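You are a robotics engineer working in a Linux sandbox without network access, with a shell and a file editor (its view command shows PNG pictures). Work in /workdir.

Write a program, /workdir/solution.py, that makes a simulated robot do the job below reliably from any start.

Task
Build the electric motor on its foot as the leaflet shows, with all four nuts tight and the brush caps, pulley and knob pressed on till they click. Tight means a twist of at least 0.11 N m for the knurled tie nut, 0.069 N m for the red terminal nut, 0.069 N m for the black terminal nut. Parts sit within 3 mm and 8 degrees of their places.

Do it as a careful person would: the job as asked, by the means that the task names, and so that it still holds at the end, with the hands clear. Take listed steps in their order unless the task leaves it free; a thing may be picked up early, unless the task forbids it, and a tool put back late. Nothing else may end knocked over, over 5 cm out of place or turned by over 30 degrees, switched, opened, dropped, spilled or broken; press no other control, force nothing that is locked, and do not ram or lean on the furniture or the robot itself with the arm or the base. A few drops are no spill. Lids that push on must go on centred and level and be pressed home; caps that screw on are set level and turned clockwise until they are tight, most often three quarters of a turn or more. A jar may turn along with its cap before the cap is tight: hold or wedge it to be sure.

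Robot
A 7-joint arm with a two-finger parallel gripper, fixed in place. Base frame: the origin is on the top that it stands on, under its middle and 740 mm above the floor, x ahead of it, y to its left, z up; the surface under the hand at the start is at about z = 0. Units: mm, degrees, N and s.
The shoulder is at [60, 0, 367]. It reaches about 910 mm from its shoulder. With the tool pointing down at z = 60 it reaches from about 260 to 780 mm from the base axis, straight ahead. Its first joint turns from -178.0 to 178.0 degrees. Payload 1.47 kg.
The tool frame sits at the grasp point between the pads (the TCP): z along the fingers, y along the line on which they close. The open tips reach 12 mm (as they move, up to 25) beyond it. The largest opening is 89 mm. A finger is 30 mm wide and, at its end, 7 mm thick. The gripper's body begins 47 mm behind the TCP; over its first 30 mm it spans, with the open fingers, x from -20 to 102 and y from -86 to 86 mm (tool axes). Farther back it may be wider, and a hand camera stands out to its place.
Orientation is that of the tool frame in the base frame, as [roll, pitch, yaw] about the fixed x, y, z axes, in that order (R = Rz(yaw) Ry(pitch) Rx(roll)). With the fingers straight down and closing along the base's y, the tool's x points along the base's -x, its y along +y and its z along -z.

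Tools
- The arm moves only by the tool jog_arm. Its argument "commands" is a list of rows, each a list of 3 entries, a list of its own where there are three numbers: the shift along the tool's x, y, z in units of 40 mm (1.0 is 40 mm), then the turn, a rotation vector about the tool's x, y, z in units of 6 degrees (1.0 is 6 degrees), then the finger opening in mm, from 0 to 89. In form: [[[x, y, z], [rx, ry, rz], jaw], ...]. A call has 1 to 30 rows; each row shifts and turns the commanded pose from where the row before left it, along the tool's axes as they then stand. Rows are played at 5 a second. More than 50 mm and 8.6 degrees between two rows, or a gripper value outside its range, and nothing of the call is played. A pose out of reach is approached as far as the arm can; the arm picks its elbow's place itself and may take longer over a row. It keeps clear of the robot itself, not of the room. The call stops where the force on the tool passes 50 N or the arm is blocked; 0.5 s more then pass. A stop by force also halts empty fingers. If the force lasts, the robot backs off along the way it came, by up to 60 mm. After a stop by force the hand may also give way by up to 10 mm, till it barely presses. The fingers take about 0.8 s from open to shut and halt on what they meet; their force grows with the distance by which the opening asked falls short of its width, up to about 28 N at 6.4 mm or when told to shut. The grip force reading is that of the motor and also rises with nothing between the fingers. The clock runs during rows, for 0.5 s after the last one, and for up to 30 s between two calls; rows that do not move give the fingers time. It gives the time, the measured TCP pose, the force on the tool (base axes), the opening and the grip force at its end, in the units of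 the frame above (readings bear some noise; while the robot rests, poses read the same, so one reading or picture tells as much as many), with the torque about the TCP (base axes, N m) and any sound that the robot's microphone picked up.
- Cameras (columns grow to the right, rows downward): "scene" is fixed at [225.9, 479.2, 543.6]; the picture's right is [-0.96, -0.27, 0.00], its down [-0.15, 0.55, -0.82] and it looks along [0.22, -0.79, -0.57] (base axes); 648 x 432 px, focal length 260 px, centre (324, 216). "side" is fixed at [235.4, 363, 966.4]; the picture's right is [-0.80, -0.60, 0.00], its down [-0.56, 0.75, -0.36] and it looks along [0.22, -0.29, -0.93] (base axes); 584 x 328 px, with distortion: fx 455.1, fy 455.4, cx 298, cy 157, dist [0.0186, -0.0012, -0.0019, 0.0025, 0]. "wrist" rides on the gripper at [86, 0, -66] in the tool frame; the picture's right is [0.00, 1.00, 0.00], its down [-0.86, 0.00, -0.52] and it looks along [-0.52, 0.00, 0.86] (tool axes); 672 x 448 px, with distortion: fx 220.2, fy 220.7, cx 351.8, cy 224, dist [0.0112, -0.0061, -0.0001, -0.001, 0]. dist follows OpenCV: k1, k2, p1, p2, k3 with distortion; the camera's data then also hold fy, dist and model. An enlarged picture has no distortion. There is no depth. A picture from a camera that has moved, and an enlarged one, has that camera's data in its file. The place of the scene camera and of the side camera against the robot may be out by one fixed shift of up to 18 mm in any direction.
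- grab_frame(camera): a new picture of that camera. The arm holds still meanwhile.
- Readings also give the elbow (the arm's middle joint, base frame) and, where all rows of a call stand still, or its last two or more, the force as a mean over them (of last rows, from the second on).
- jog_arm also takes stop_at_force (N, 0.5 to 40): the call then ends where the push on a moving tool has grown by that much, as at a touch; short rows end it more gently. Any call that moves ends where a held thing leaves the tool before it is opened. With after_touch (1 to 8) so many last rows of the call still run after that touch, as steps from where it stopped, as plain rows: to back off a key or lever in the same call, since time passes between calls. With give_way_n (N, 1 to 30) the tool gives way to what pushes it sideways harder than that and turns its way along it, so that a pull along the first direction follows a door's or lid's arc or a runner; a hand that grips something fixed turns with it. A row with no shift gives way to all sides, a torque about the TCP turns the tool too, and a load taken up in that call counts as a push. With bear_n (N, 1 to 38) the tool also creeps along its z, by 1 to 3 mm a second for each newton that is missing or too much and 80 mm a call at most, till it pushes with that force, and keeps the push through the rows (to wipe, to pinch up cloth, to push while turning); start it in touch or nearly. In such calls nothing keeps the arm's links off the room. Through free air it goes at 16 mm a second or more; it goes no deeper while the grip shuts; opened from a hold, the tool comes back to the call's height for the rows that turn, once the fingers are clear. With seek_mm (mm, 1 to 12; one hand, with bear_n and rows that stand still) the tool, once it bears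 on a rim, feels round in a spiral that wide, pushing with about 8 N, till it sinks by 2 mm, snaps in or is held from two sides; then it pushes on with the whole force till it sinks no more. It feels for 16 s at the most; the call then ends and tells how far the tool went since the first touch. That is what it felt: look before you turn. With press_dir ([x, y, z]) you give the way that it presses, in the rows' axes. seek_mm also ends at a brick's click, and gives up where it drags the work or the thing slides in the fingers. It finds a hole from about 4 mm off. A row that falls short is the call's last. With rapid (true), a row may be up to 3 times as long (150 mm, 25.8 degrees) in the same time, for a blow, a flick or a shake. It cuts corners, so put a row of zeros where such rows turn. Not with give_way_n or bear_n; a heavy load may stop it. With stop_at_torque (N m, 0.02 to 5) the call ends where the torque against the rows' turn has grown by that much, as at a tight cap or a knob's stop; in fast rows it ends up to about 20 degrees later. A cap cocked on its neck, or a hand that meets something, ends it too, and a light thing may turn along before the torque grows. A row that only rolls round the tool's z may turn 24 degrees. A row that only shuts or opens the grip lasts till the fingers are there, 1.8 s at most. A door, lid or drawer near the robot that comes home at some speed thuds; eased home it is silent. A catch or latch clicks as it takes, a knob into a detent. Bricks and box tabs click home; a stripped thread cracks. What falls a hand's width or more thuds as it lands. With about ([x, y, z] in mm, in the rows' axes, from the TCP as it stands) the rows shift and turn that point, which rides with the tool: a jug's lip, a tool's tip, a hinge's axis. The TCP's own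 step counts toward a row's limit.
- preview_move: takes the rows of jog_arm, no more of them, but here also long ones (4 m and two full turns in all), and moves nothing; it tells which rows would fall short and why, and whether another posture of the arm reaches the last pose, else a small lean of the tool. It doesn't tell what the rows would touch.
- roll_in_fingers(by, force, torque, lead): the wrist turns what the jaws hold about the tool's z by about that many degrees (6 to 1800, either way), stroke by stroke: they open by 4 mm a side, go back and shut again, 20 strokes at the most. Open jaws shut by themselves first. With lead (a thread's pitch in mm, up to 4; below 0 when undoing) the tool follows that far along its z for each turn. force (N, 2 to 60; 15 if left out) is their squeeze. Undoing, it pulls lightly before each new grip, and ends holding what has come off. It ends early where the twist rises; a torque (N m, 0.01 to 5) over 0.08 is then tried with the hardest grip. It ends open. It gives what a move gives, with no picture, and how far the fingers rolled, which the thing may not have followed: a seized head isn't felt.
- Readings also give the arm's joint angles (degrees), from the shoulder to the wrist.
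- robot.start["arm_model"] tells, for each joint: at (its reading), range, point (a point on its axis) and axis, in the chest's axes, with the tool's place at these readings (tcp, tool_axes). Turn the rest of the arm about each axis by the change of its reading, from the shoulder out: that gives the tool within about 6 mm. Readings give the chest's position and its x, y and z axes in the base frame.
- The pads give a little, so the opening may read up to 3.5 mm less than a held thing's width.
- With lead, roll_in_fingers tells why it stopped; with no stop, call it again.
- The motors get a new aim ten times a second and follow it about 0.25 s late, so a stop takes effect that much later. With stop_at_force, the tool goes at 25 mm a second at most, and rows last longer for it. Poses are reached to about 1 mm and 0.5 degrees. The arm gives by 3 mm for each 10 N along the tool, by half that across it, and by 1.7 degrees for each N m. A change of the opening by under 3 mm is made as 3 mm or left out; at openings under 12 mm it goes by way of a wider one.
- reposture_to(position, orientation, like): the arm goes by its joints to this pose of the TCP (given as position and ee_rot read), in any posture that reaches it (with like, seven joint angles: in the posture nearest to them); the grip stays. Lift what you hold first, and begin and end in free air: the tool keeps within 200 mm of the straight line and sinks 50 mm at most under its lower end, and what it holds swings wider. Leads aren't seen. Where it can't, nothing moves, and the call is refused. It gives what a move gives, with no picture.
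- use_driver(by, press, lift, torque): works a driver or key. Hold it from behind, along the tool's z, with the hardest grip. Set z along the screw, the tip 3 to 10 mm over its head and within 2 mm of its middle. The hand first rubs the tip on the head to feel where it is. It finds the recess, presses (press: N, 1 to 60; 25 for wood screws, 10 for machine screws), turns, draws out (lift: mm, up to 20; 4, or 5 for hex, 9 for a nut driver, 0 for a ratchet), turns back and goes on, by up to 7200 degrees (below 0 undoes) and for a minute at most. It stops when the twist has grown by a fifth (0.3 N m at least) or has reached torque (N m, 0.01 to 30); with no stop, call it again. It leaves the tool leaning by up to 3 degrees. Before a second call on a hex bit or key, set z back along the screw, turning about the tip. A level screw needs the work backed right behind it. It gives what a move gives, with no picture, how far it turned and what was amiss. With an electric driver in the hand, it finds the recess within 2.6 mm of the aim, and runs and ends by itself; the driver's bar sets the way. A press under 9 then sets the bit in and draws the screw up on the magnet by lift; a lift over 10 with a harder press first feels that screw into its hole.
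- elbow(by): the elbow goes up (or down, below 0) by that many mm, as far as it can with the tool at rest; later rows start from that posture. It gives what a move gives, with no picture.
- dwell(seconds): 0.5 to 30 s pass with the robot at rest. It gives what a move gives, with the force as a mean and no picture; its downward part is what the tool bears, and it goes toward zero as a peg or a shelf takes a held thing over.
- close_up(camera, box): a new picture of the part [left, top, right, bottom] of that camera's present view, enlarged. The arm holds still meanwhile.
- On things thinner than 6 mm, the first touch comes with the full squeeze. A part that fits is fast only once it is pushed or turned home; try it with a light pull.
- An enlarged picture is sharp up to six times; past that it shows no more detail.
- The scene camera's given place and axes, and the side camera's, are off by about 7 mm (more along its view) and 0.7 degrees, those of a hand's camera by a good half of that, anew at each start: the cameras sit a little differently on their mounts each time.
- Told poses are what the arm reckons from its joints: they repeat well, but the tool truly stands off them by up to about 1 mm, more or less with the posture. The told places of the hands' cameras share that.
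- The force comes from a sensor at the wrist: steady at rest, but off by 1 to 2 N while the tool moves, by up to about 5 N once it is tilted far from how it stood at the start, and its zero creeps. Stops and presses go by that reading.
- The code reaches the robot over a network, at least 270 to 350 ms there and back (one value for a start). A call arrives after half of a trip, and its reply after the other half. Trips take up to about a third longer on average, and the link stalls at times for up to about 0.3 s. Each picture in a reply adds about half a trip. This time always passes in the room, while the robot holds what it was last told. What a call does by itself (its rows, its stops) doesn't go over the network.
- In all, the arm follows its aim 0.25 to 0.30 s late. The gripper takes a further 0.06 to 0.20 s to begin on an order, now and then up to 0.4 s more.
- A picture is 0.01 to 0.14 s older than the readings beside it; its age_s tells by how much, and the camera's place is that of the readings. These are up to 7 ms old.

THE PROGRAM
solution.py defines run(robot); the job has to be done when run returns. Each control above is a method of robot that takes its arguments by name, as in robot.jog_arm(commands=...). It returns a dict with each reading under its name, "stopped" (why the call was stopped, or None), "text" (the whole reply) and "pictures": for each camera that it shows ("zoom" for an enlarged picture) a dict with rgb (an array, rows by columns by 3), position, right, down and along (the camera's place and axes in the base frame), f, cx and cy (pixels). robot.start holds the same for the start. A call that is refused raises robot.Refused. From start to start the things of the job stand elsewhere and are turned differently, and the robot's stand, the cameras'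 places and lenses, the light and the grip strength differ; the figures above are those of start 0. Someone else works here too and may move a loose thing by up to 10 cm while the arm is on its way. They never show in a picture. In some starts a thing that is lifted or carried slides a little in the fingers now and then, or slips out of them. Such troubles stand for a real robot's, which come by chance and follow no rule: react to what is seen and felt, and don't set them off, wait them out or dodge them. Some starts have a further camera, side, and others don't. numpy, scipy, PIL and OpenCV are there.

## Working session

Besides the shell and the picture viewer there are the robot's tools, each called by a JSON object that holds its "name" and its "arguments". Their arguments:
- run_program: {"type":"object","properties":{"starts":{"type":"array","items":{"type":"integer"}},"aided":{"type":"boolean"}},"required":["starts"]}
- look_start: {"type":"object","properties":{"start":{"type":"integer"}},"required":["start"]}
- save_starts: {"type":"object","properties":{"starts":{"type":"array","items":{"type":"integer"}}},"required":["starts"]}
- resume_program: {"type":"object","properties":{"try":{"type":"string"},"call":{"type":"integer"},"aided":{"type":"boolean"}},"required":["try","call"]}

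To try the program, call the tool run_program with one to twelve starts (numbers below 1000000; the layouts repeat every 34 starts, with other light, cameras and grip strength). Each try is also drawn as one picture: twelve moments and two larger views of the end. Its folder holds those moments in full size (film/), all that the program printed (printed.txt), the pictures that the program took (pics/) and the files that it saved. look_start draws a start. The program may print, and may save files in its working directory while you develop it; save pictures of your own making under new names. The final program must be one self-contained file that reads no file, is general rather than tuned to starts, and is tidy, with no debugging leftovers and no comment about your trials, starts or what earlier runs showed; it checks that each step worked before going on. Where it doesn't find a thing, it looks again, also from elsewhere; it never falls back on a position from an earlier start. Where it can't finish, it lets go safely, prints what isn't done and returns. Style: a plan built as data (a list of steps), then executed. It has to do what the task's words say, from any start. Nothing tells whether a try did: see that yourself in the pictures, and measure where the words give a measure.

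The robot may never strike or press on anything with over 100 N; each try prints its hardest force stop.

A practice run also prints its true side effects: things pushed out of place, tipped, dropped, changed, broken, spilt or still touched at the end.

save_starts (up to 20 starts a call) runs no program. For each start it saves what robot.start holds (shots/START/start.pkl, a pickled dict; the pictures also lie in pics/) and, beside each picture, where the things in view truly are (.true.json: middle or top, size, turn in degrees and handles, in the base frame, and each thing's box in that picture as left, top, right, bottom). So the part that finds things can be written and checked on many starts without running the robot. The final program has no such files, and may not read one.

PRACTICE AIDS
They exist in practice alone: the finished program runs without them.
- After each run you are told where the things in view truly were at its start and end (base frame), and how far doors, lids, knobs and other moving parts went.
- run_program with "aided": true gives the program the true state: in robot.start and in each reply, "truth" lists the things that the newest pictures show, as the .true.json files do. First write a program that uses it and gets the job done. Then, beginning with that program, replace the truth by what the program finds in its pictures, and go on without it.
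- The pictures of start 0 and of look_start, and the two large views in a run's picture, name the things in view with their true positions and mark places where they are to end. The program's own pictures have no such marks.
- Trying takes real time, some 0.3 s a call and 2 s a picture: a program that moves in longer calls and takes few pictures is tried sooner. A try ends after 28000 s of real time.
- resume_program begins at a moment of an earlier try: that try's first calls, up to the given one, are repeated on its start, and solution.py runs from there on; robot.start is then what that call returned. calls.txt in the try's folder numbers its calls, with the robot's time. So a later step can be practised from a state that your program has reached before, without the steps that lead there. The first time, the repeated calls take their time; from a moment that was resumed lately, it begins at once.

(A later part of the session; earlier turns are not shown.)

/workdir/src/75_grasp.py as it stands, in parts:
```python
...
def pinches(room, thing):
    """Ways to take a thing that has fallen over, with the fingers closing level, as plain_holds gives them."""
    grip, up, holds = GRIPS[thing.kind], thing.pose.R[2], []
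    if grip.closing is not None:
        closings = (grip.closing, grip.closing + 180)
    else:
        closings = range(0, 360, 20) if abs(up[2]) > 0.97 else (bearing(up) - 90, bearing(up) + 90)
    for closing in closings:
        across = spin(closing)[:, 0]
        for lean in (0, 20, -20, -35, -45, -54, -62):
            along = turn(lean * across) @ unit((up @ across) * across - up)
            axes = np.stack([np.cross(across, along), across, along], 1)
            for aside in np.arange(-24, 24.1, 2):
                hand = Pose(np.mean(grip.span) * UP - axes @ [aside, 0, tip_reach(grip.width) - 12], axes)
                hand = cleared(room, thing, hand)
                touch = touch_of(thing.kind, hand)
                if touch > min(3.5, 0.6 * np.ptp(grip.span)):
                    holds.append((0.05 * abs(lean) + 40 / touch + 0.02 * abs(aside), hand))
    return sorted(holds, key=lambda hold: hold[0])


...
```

```bash
cd /workdir && cat src/80_fitter.py src/90_main.py dev/hooks.py dev/common.py dev/g1.py dev/x_drop.py build.sh dev.sh
```

```text
# ---------------------------------------------------------------- the handwork

class Fitter:
    """Carries out the steps of the plan."""

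    TRIES = 6

    def __init__(self, arm, bench):
        self.arm, self.bench, self.linkage = arm, bench, arm.linkage
        self.held = self.grip = self.first_sight = self.origin = None

    def carry_out(self, step):
        self.arm.sounds.clear()
        part = self.persist(self.set_part, step)
        if step.torque or step.click:
            self.persist(self.screw if step.torque else self.press, step, part)

    def persist(self, action, step, *more):
        for attempt in range(1, self.TRIES + 1):
            try:
                return action(step, *more)
            except Trouble as trouble:
                print(f'{step.part}: {trouble}.')
                self.withdraw(keep=attempt % 2 == 1)
        raise Trouble(f'the {step.part} could not be fitted')

    def withdraw(self, keep=False):
        """Takes the hand out of a failed action; what it still holds is kept or put back."""
        arm, part = self.arm, self.held
        if part and not self.holding():
            self.held = None
            self.bench.forget(part, arm.tool.p)
        if not self.held:
            arm.play(max(arm.gap + OPEN_TO_LEAVE, arm.jaw), None)
        arm.play(arm.tool.raised(20), self.linkage.within_reach(arm.tool.at_height(max(arm.tool.p[2] + 20, 170))), step=12)

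    def holding(self):
        return abs(self.arm.gap - GRIPS[self.held.kind].width) < 2.5

    def set_part(self, step):
        if not self.held:
            self.pick(self.bench.locate(step.part), self.goals(step))
        part = self.held
        self.insert(step)
        self.check(part, step.rest if step.torque or step.click else step.seat)
        self.bench.built.append(part)
        return part

    def goals(self, step):
        return turned_poses(step.part, self.bench.foot * flat(*step.at, step.rest))

    def pick(self, thing, goals):
        arm, bench, width = self.arm, self.bench, GRIPS[thing.kind].width
        room, body = bench.room(thing), hand_around(thing.kind, OPEN_TO_TAKE)
        hand = choose_grip(self.linkage, room, thing, goals)
        if hand is None:
            raise Trouble('there is no room to take it')
        tool = thing.pose * hand
        clear = max(35, thing.pose(skin_of(thing.kind))[:, 2].max() - tool(body)[:, 2].min() + 10)
        arm.go(width + OPEN_TO_TAKE)
        travel(arm, bench.room(), way_up(self.linkage, room, tool, tool.p[2] + clear, body)[-1], body)
        view, turning = bench.picture_of(thing, 30), 0 if thing.round else 5
        fit = bench.fit(thing, view, [3, 3, 0, 0, 0, turning], 4)
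        if fit.support < 0.3:
            bench.forget(thing, thing.pose.p)
            raise Trouble('it is not where it was')
        thing.pose = fit.pose
        tool = thing.pose * hand
        way = way_up(self.linkage, room, tool, tool.p[2] + clear, body)[::-1]
        arm.go(way[0], None)
        if not arm.play(*way[1:], tool, None, step=4, stop_at_force=6):
            raise Trouble('the fingers met something')
        arm.settle(tool, 0.6)
        arm.go(max(width - 8, 0), None)
        if abs(arm.gap - width) > 2.5:
            raise Trouble('the fingers did not close on it')
        view = bench.picture_of(thing)
        thing.pose = bench.fit(thing, view, [1, 1, 0, 0, 0, turning], 1.5).pose
        self.held, self.grip, self.origin = thing, arm.tool.inverse() * thing.pose, thing.pose
        self.first_sight = self.sight_in_hand(view, self.grip, [1, 0.3, 1, 0, 2, 0])
        arm.go(arm.aim.raised(12), step=4)

    def sight_in_hand(self, view, guess, freedom):
        """The held part's pose in the tool's frame as one picture has it: good for changes, less so as such."""
        tool = self.arm.tool
        self.held.pose = tool * guess
        fit = self.bench.fit(self.held, view, freedom, 1.5, turn(-swing_of(tool)) @ tool.R)
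        return fit._replace(pose=tool.inverse() * fit.pose)

    def mind_hold(self):
        """Looks whether the part has slid in the fingers, and allows for it."""
        if not self.holding():
            raise Trouble('it slipped out of the fingers')
        first, down = self.first_sight, -self.arm.tool.R[2]
        self.held.pose = self.arm.tool * self.grip
        view = self.bench.picture_of(self.held, 30)
        fit = self.sight_in_hand(view, first.pose, [0.15, 0.15, 2, 0, 0.4, 0])
        if fit.support < 0.75 * first.support:
            fit = max([self.sight_in_hand(view, first.pose.shifted(slide * down), [0.15, 0.15, 2, 0, 0.4, 0])
                       for slide in np.arange(-6, 17, 1.5)], key=lambda fit: fit.support)
        if fit.support < 0.5 * first.support:
            raise Trouble('it has turned in the fingers')
        if fit.pose.apart(first.pose)[0] > 0.7:
            self.grip, self.first_sight = self.grip.shifted(fit.pose.p - first.pose.p), fit
        self.held.pose = self.arm.tool * self.grip

    def insert(self, step):
        arm, bench, part = self.arm, self.bench, self.held
        room = bench.room(part)
        goal = easiest_goal(self.linkage, room, part.kind, self.grip, self.goals(step))[1]
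        tool, way_in = goal * self.grip.inverse(), step.entry - step.rest
        body = np.vstack([hand_around(part.kind, 1), self.grip(skin_of(part.kind))])
        travel(arm, room, tool.raised(way_in + 20), body)
        self.mind_hold()
        tool = goal * self.grip.inverse()
        tip = next((thing.pose([0, 0, 86]) for thing in bench.built if thing.kind == 'armature'), None)
        if part.kind == 'brush plate':
            self.thread(tool.shifted(vec((tip - goal.p)[:2], way_in - 6)), 6, 0)
            arm.go(tool.raised(way_in - 8), step=1)
            self.thread(tool, None, 1.5)
        else:
            self.thread(tool, way_in, 1.5 if step.torque or step.click or step.rest == step.seat else 0)
        arm.go(GRIPS[part.kind].width + OPEN_TO_LEAVE, None)
        self.held, part.pose = None, goal
        bench.loose.remove(part)
        arm.go(arm.aim.raised(max(30, skin_of(part.kind)[:, 2].max() - GRIPS[part.kind].floor + 10)), None, step=12)

    def thread(self, tool, way_in, beyond):
        """Lowers the held part to where the tool has this pose, feeling for the hole wherever it stops short."""
        arm = self.arm
        if way_in is not None:
            arm.go(tool.raised(way_in + 4), None, step=6)
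            arm.settle(tool.raised(way_in + 4))
        for attempt in range(4):
            arm.play(arm.aim.at_height(tool.p[2] - beyond), None, step=1, stop_at_force=4)
            if arm.tool.p[2] < tool.p[2] + 1.2:
                return
            if attempt < 3:
                arm.bear(4, 3, seek_mm=2 + attempt)
        raise Trouble('it does not go on')

    def check(self, part, height):
        """Looks whether the part sits at its place."""
        part.pose = part.pose.at_height(height)
        tilting = 3 if part.kind == 'armature' else 0
        fit = self.bench.fit(part, self.bench.picture_of(part), [0.3, 0.3, 2, tilting, tilting, 0], 4 if tilting else 2.5)
        if fit.support < 0.3 or fit.pose.apart(part.pose)[0] > 2.5:
            raise Trouble('it does not sit at its place')
        if tilting:
            part.pose = fit.pose

    def screw(self, step, nut):
        """Turns the nut down stroke by stroke, till two strokes in a row end at the torque."""
        arm, bench = self.arm, self.bench
        stroke = choose_stroke(self.linkage, bench.room(nut), nut.kind, nut.pose.at_height(step.seat))
        travel(arm, bench.room(), stroke[0].raised(25), hand_around(nut.kind, OPEN_TO_LEAVE))
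        if not arm.play(stroke[0], None, step=4, stop_at_force=6):
            raise Trouble('the fingers met something')
        turned, stops, opening = 0, 0, arm.jaw
        while stops < 2:
            if turned > 4000:
                raise Trouble('it does not get tight')
            arm.go(0, None)
            arm.play(*stroke[1::1 if stops else 2], stop_at_torque=step.torque)
            stops = stops + 1 if arm.stopped else 0
            reached = int(np.argmin([hand.apart(arm.tool)[1] for hand in stroke]))
            turned += 5 * max(reached, 1)
            arm.go(opening, *stroke[:reached][::-2], stroke[0])
        arm.go(arm.aim.raised(30), None, step=12)
        self.check(nut, step.seat)

    def press(self, step, part):
        """Presses on the part's top with the shut finger tips, harder and harder, till it clicks."""
        arm, bench = self.arm, self.bench
        tool = choose_push(self.linkage, bench.room(part), part.pose([0, 0, skin_of(part.kind)[:, 2].max()]))
        arm.go(0)
        travel(arm, bench.room(), tool.raised(25), hand_points(0, 0))
        arm.go(tool.raised(5), None, step=6)
        arm.play(tool.raised(-4), step=1, stop_at_force=4)
        if not arm.stopped:
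            raise Trouble('the fingers found nothing to press')
        for force in (12, 18, 24, 30, 36):
            if not any('snap' in sound for sound in arm.sounds):
                arm.bear(force, 8)
        arm.go(arm.aim.raised(5), arm.aim.raised(20), GRIPS[part.kind].width + OPEN_TO_LEAVE, None, step=6)
        if not any('snap' in sound for sound in arm.sounds):
            raise Trouble('it does not click')
        self.check(part, step.seat)
def run(robot):
    arm, done = Arm(robot), 0
    try:
        fitter = Fitter(arm, Bench(arm, Eye(robot, arm)))
        for step in PLAN:
            fitter.carry_out(step)
            done += 1
        print('The motor is built.')
    except Trouble as trouble:
        print(f'Stopped: {trouble}. Not done: {", ".join(step.part for step in PLAN[done:])}.')
# dev hooks: log to trace.txt, overlays to o/, states for resuming
import traceback
_T=open('trace.txt','w'); _S={}
def tr(*a):
    print('#%d t%d'%(_S['spy'].n,_S['spy'].t),*[np.round(x,2) if isinstance(x,(float,np.floating,np.ndarray)) else x for x in a],file=_T); _T.flush()
def hook(cls,name,before=None,after=None):
    f=getattr(cls,name) if cls else globals()[name]
    def g(*a,**k):
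        if before: before(*a,**k)
        r=f(*a,**k)
        if after: after(r,*a,**k)
        return r
    if cls: setattr(cls,name,g)
    else: globals()[name]=g
def _fit(r,b,thing,view,freedom,reach,axes=np.eye(3)):
    who=sys._getframe(2).f_code.co_name
    if who=='sight_in_hand':
        who=sys._getframe(3).f_code.co_name
        if who=='pick': return
        if who!='mind_hold' or _S.get('lastview') is view: return
        _S['lastview']=view
    note('%s_%s'%(thing.kind,who),view,[(r.pose,thing.solids)])
    tr('  fit',who,'o%03d'%note.n,'sup',r.support,'n',r.seen,'d',(r.pose.p-thing.pose.p)@axes,turn_of(r.pose.R@thing.pose.R.T)@axes,'paint',float(paint_match(Thing(thing.kind,r.pose),[view],b.colour,b.screens(thing))))
import sys
hook(Bench,'fit',after=_fit)
def _grip(r,linkage,room,thing,goals):
    if r is not None:
        t=thing.pose*r; tr('  grip',thing.kind,'at',room.foot.inside(thing.pose.p).round(),'lean',round(180-r.lean),'world',round(180-t.lean),'twist',round(linkage.twist_of(t)),'margin',room.around(t(hand_around(thing.kind,OPEN_TO_TAKE))),'goal',float(easiest_goal(linkage,room,thing.kind,r.inverse(),goals)[0]),'off',r.p.round(1))
    else: tr('  grip none',thing.kind,room.foot.inside(thing.pose.p).round())
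hook(None,'choose_grip',after=_grip)
hook(None,'choose_stroke',after=lambda r,*a:tr('  stroke',5*(len(r)-1)))
def _play(r,arm,*path,**o):
    f=_S.get('fitter')
    if arm.stopped or 'bear_n' in o or not r or o.get('stop_at_force')==4:
        tr('   play',{k:v for k,v in o.items() if k not in('press_dir','step')},'part',f.bench.foot.inside((arm.tool*f.grip).p) if f and f.held else f.bench.foot.inside(arm.tool.p) if f else '','F',arm.force,'gap',arm.gap,str(arm.stopped)[:28],arm.sounds[-1:] or '')
hook(Arm,'play',after=_play)
def _mind0(f): _S['g']=f.grip
def _mind(r,f):
    if f.grip is not _S['g']: tr('  SLIDE',f.held.kind,f.grip.p-_S['g'].p,'down',-f.arm.tool.R[2],'sup',f.first_sight.support); note('slid',_S['lastview'],[(f.arm.tool*f.first_sight.pose,f.held.solids)])
hook(Fitter,'mind_hold',before=_mind0,after=_mind)
def _step(f,step):
    _S['fitter']=f; i=PLAN.index(step); tr('STEP',i,step.part,'sounds',f.arm.sounds or '')
    with open(f'state_{i}.pkl','wb') as o: _P(o).dump(dict(f=f,n=_S['spy'].n,i=i))
class _P(pickle.Pickler):
    def persistent_id(s,o):
        if o is _S['spy']: return 'robot'
        if isinstance(o,type) and o.__module__==Pose.__module__: return 'cls:'+o.__name__
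    def reducer_override(s,o):
        if isinstance(o,View): o.tones={}
        return NotImplemented
hook(Fitter,'carry_out',before=_step)
def _trouble(s,*a): Exception.__init__(s,*a); f=_S.get('fitter'); tr('TROUBLE',*a,'in',*[sys._getframe(i).f_code.co_name for i in (1,2,3)],*([f.bench.foot.inside(f.arm.tool.p).round(),f.arm.gap,f.arm.stopped] if f else []))
Trouble.__init__=_trouble
def _stock(r,b,m):
    tr('stock missing',b.missing(),'low',[(t.kind,round(float(t.likeness),2),round(t.pose.lean)) for t in b.loose if getattr(t,'likeness',1)<.45 or t.pose.lean>5])
    _S['stock']=_S.get('stock',0)+1
    for v in m.views: v.tones={}
    with open('stock_%d.pkl'%_S['stock'],'wb') as o: _P(o).dump(dict(foot=b.foot,colour=b.colour,mount=b.eye.mount,views=[(v.told.p,v.centre,v.screens) for v in m.views],loose=b.loose,built=b.built))
hook(Bench,'take_stock',after=_stock)
_run=run
def run(robot):
    _S['spy']=spy=Spy(robot)
    if RESUME:
        d=load_state(RESUME,spy); f=d['f']; arm=f.arm; _S['fitter']=f
        if 'EXTRA' in globals(): return EXTRA(f)
        for step in PLAN[d['i']:]: f.carry_out(step)
        return
    _run(spy)
RESUME=None
import pickle, os, time, json, glob
np.set_printoptions(precision=2,suppress=True,linewidth=200)
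class Spy:
    """logs calls; counts them"""
    Refused=None
    def __init__(s,robot,n=0): s.r=robot; s.start=robot.start; s.Refused=robot.Refused; s.n=n; s.t=0; s.log=open('calls_full.txt','w')
    def __getattr__(s,name):
        f=getattr(s.r,name)
        def g(**k):
            r=f(**k); s.n+=1; s.t=r.get('time',s.t)
            s.log.write('#%d %s %s\n'%(s.n,name,{a:(b if a!='commands' else len(b)) for a,b in k.items()}))
            if 'position' in r: s.log.write('   '+' | '.join(l for l in r['text'].split('\n') if not l.startswith('chest') and not l.startswith('truth'))[:900]+'\n')
            s.log.flush(); return r
        return g
def save_state(name,spy,**objs):
    class P(pickle.Pickler):
        def persistent_id(s,o):
            if o is spy: return 'robot'
            if isinstance(o,type) and o.__module__==Pose.__module__: return 'cls:'+o.__name__
    with open(f'state_{name}.pkl','wb') as f: P(f).dump(dict(objs,n=spy.n))
    print('STATE',name,'call',spy.n)
def load_state(path,spy):
    class U(pickle.Unpickler):
        def persistent_load(s,p): return spy if p=='robot' else globals()[p[4:]]
    d=U(open(path,'rb')).load(); spy.n=d['n']; return d
def note(tag,view,items=()):
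    im=view.rgb[:,:,::-1].copy()
    for it in items:
        pts,n=view.edges(it[1],it[0],1.0)
        for u in view.project(it[0](pts)): cv2.circle(im,tuple(np.round(u*8).astype(int)),7,it[2] if len(it)>2 else (0,255,0),-1,cv2.LINE_AA,3)
    note.n=getattr(note,'n',0)+1; os.makedirs('o',exist_ok=True); cv2.imwrite('o/%03d_%s.jpg'%(note.n,tag.replace(' ','_')),im)
exec(open('/workdir/dev/lib.py').read())
import time
run=sys.argv[1]; rng=np.random.default_rng(int(sys.argv[2]))
for kind,tilt in [('steel spacer',90),('brass spacer',90),('armature',90),('armature',35),('field coil',90),('brush plate',0),('tie nut',90),('tie nut',180),('carbon brush',90),('brush cap',90),('brush cap',180),('pulley',180),('red nut',180),('switch knob',180),('switch wheel',180)]:
    i=[s.part for s in PLAN].index(kind); f=load_state(f'runs/{run}/state_{i}.pkl')['f']; b=f.bench; b.taken=[]; L=f.linkage
    b.loose.remove([t for t in b.loose if t.kind==kind][0]); room=b.room(); spots,_=room.free_spots(22 if kind not in('armature','field coil','brush plate') else 55)
    spots=spots[(np.linalg.norm(spots-b.foot.p,axis=1)<260)]
    r=resting(kind,(tilt,0) if kind=='field coil' else (0,tilt)); r=r.shifted(vec(-r(skin_of(kind).mean(0))[:2],0))
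    th=Thing(kind,flat(*spots[rng.integers(len(spots))],rng.uniform(0,360))*r); goals=turned_poses(kind,b.foot*flat(*PLAN[i].at,PLAN[i].rest)); out=''
    for k in range(4):
        t=time.time(); hand,park=choose_move(L,room,th,goals)
        if hand is None: out+=' NONE(%.0fs)'%(time.time()-t); break
        tool=th.pose*hand; out+=' | pick %d tw %d touch %.1f'%(180-tool.lean,L.twist_of(tool),touch_of(kind,hand))
        if park is None: out+=' -> goal L %d (%.0fs)'%(180-hand.lean,time.time()-t); break
        fall=park(skin_of(kind))[:,2].min(); out+=' -> park tilt %d lean %d tw %d fall %.1f (%.0fs)'%(park.lean,180-(park*hand).lean,L.twist_of(park*hand),fall,time.time()-t); th=Thing(kind,park.raised(-fall))
    print(kind,tilt,out,flush=True)
RESUME='/workdir/runs/026_start44/state_0.pkl'
def EXTRA(f):
    arm,b=f.arm,f.bench
    for k,thing in enumerate(list(b.loose)):
        if thing.kind not in GRIPS: continue
        try:
            f.pick(thing,turned_poses(thing.kind,thing.pose))
        except Trouble as t:
            print(thing.kind,t); f.held=None; f.withdraw(); continue
        arm.go(arm.aim.raised(H))
        room=b.room(thing); best=[]
        for a in range(0,360,20):
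            d=spin(a)[:,0]; pts=np.array([vec((thing.pose.p+s*d)[:2],1) for s in range(40,100,5)])
            best.append((room.around(pts),-a))
        d=spin(-max(best)[1])[:,0]; w=GRIPS[thing.kind].width
        rows,goal=arm.rows([arm.aim.shifted(120*d)],30)
        for r in rows[1:]: r[2]=min(w+25,89)
        arm.read(arm.robot.jog_arm(commands=rows)); arm.aim=arm.tool; arm.jaw=min(w+25,89); f.held=None
        b.loose.remove(thing); arm.go(arm.linkage.within_reach(arm.aim.raised(60)),None)
        v=b.eye.look_at(thing.pose.p+50*d,220); note('drop_'+thing.kind,v)
H=90
#!/bin/bash
# usage: build.sh [extra files appended instead of src/9*]
cd /workdir
if [ $# -eq 0 ]; then files="src/[0-9]*.py"; else files="src/[0-8]*.py $*"; fi
python3 - $files <<'P'
import sys
open('/workdir/solution.py','w').write('\n\n'.join(open(f).read().strip('\n')+'\n' for f in sys.argv[1:]))
P
python3 -m py_compile solution.py && wc -l solution.py
#!/bin/bash
# dev build: full program + hooks (+ extra files)
cd /workdir && ./build.sh src/90_main.py dev/common.py dev/hooks.py "$@"
```

```bash
cd /workdir && sed -i 's/for lean in (0, 20, -20, -35, -45, -54, -62):/for lean in (0, 20, -20, -28, -35, 35, 45, 54, 60):/' src/75_grasp.py && time timeout 560 python3 dev/g1.py 026_start44 0
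```

```text
steel spacer 90  | pick 59 tw -81 touch 5.0 -> park tilt 0 lean 30 tw 38 fall 7.2 (1s) | pick 0 tw 0 touch 10.0 -> goal L 0 (0s)
brass spacer 90  | pick 19 tw 22 touch 16.2 -> park tilt 89 lean 20 tw 39 fall 0.1 (2s) | pick 28 tw 38 touch 5.8 -> park tilt 0 lean 61 tw 26 fall 7.3 (0s) | pick 0 tw -4 touch 13.0 -> goal L 0 (0s)
armature 90  | pick 28 tw -94 touch 33.5 -> goal L 61 (0s)
armature 35  | pick 0 tw -61 touch 31.8 -> goal L 35 (0s)
field coil 90  | pick 28 tw 127 touch 16.0 -> park tilt 0 lean 61 tw 76 fall 0.0 (1s) | pick 0 tw 74 touch 10.5 -> goal L 0 (0s)
brush plate 0  | pick 0 tw -20 touch 2.5 -> goal L 0 (0s)
tie nut 90  | pick 28 tw -102 touch 5.8 -> park tilt 0 lean 61 tw 12 fall 8.0 (0s) | pick 0 tw 1 touch 8.0 -> goal L 0 (0s)
tie nut 180  | pick 59 tw -110 touch 5.8 -> park tilt 89 lean 30 tw 35 fall 5.6 (3s) | pick 28 tw -141 touch 5.8 -> park tilt 0 lean 61 tw -23 fall 8.0 (0s) | pick 0 tw -2 touch 8.0 -> goal L 0 (0s)
carbon brush 90  NONE(101s)
brush cap 90  | pick 19 tw -77 touch 16.2 -> park tilt 90 lean 19 tw 27 fall 0.1 (2s) | pick 28 tw 26 touch 6.0 -> park tilt 0 lean 61 tw 75 fall 7.3 (1s) | pick 0 tw 2 touch 12.2 -> goal L 0 (0s)
brush cap 180  | pick 28 tw 33 touch 4.0 -> park tilt 90 lean 61 tw 64 fall 0.0 (4s) | pick 28 tw 61 touch 6.0 -> park tilt 0 lean 62 tw 65 fall 7.3 (1s) | pick 0 tw 2 touch 12.0 -> goal L 0 (0s)
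pulley 180  | pick 60 tw -40 touch 7.8 -> park tilt 89 lean 30 tw 3 fall 1.2 (3s) | pick 59 tw 4 touch 5.0 -> park tilt 0 lean 29 tw 3 fall 5.7 (0s) | pick 0 tw 4 touch 7.5 -> goal L 0 (0s)
red nut 180  | pick 59 tw 5 touch 7.0 -> park tilt 90 lean 30 tw 1 fall 4.9 (3s) | pick 59 tw 1 touch 5.5 -> park tilt 0 lean 30 tw 1 fall 5.2 (0s) | pick 0 tw 1 touch 9.5 -> goal L 0 (0s)
switch knob 180  | pick 59 tw -8 touch 6.2 -> park tilt 89 lean 30 tw 3 fall 5.2 (3s) | pick 60 tw 4 touch 5.5 -> park tilt 0 lean 29 tw 3 fall 6.4 (0s) | pick 0 tw 4 touch 9.0 -> goal L 0 (0s)
switch wheel 180  | pick 60 tw 4 touch 7.2 -> park tilt 89 lean 30 tw -3 fall 0.7 (3s) | pick 45 tw -3 touch 5.2 -> park tilt 0 lean 44 tw -3 fall 5.4 (1s) | pick 0 tw -3 touch 8.0 -> goal L 0 (0s)
real	2m14.840s
user	2m14.776s
sys	0m0.140s
```

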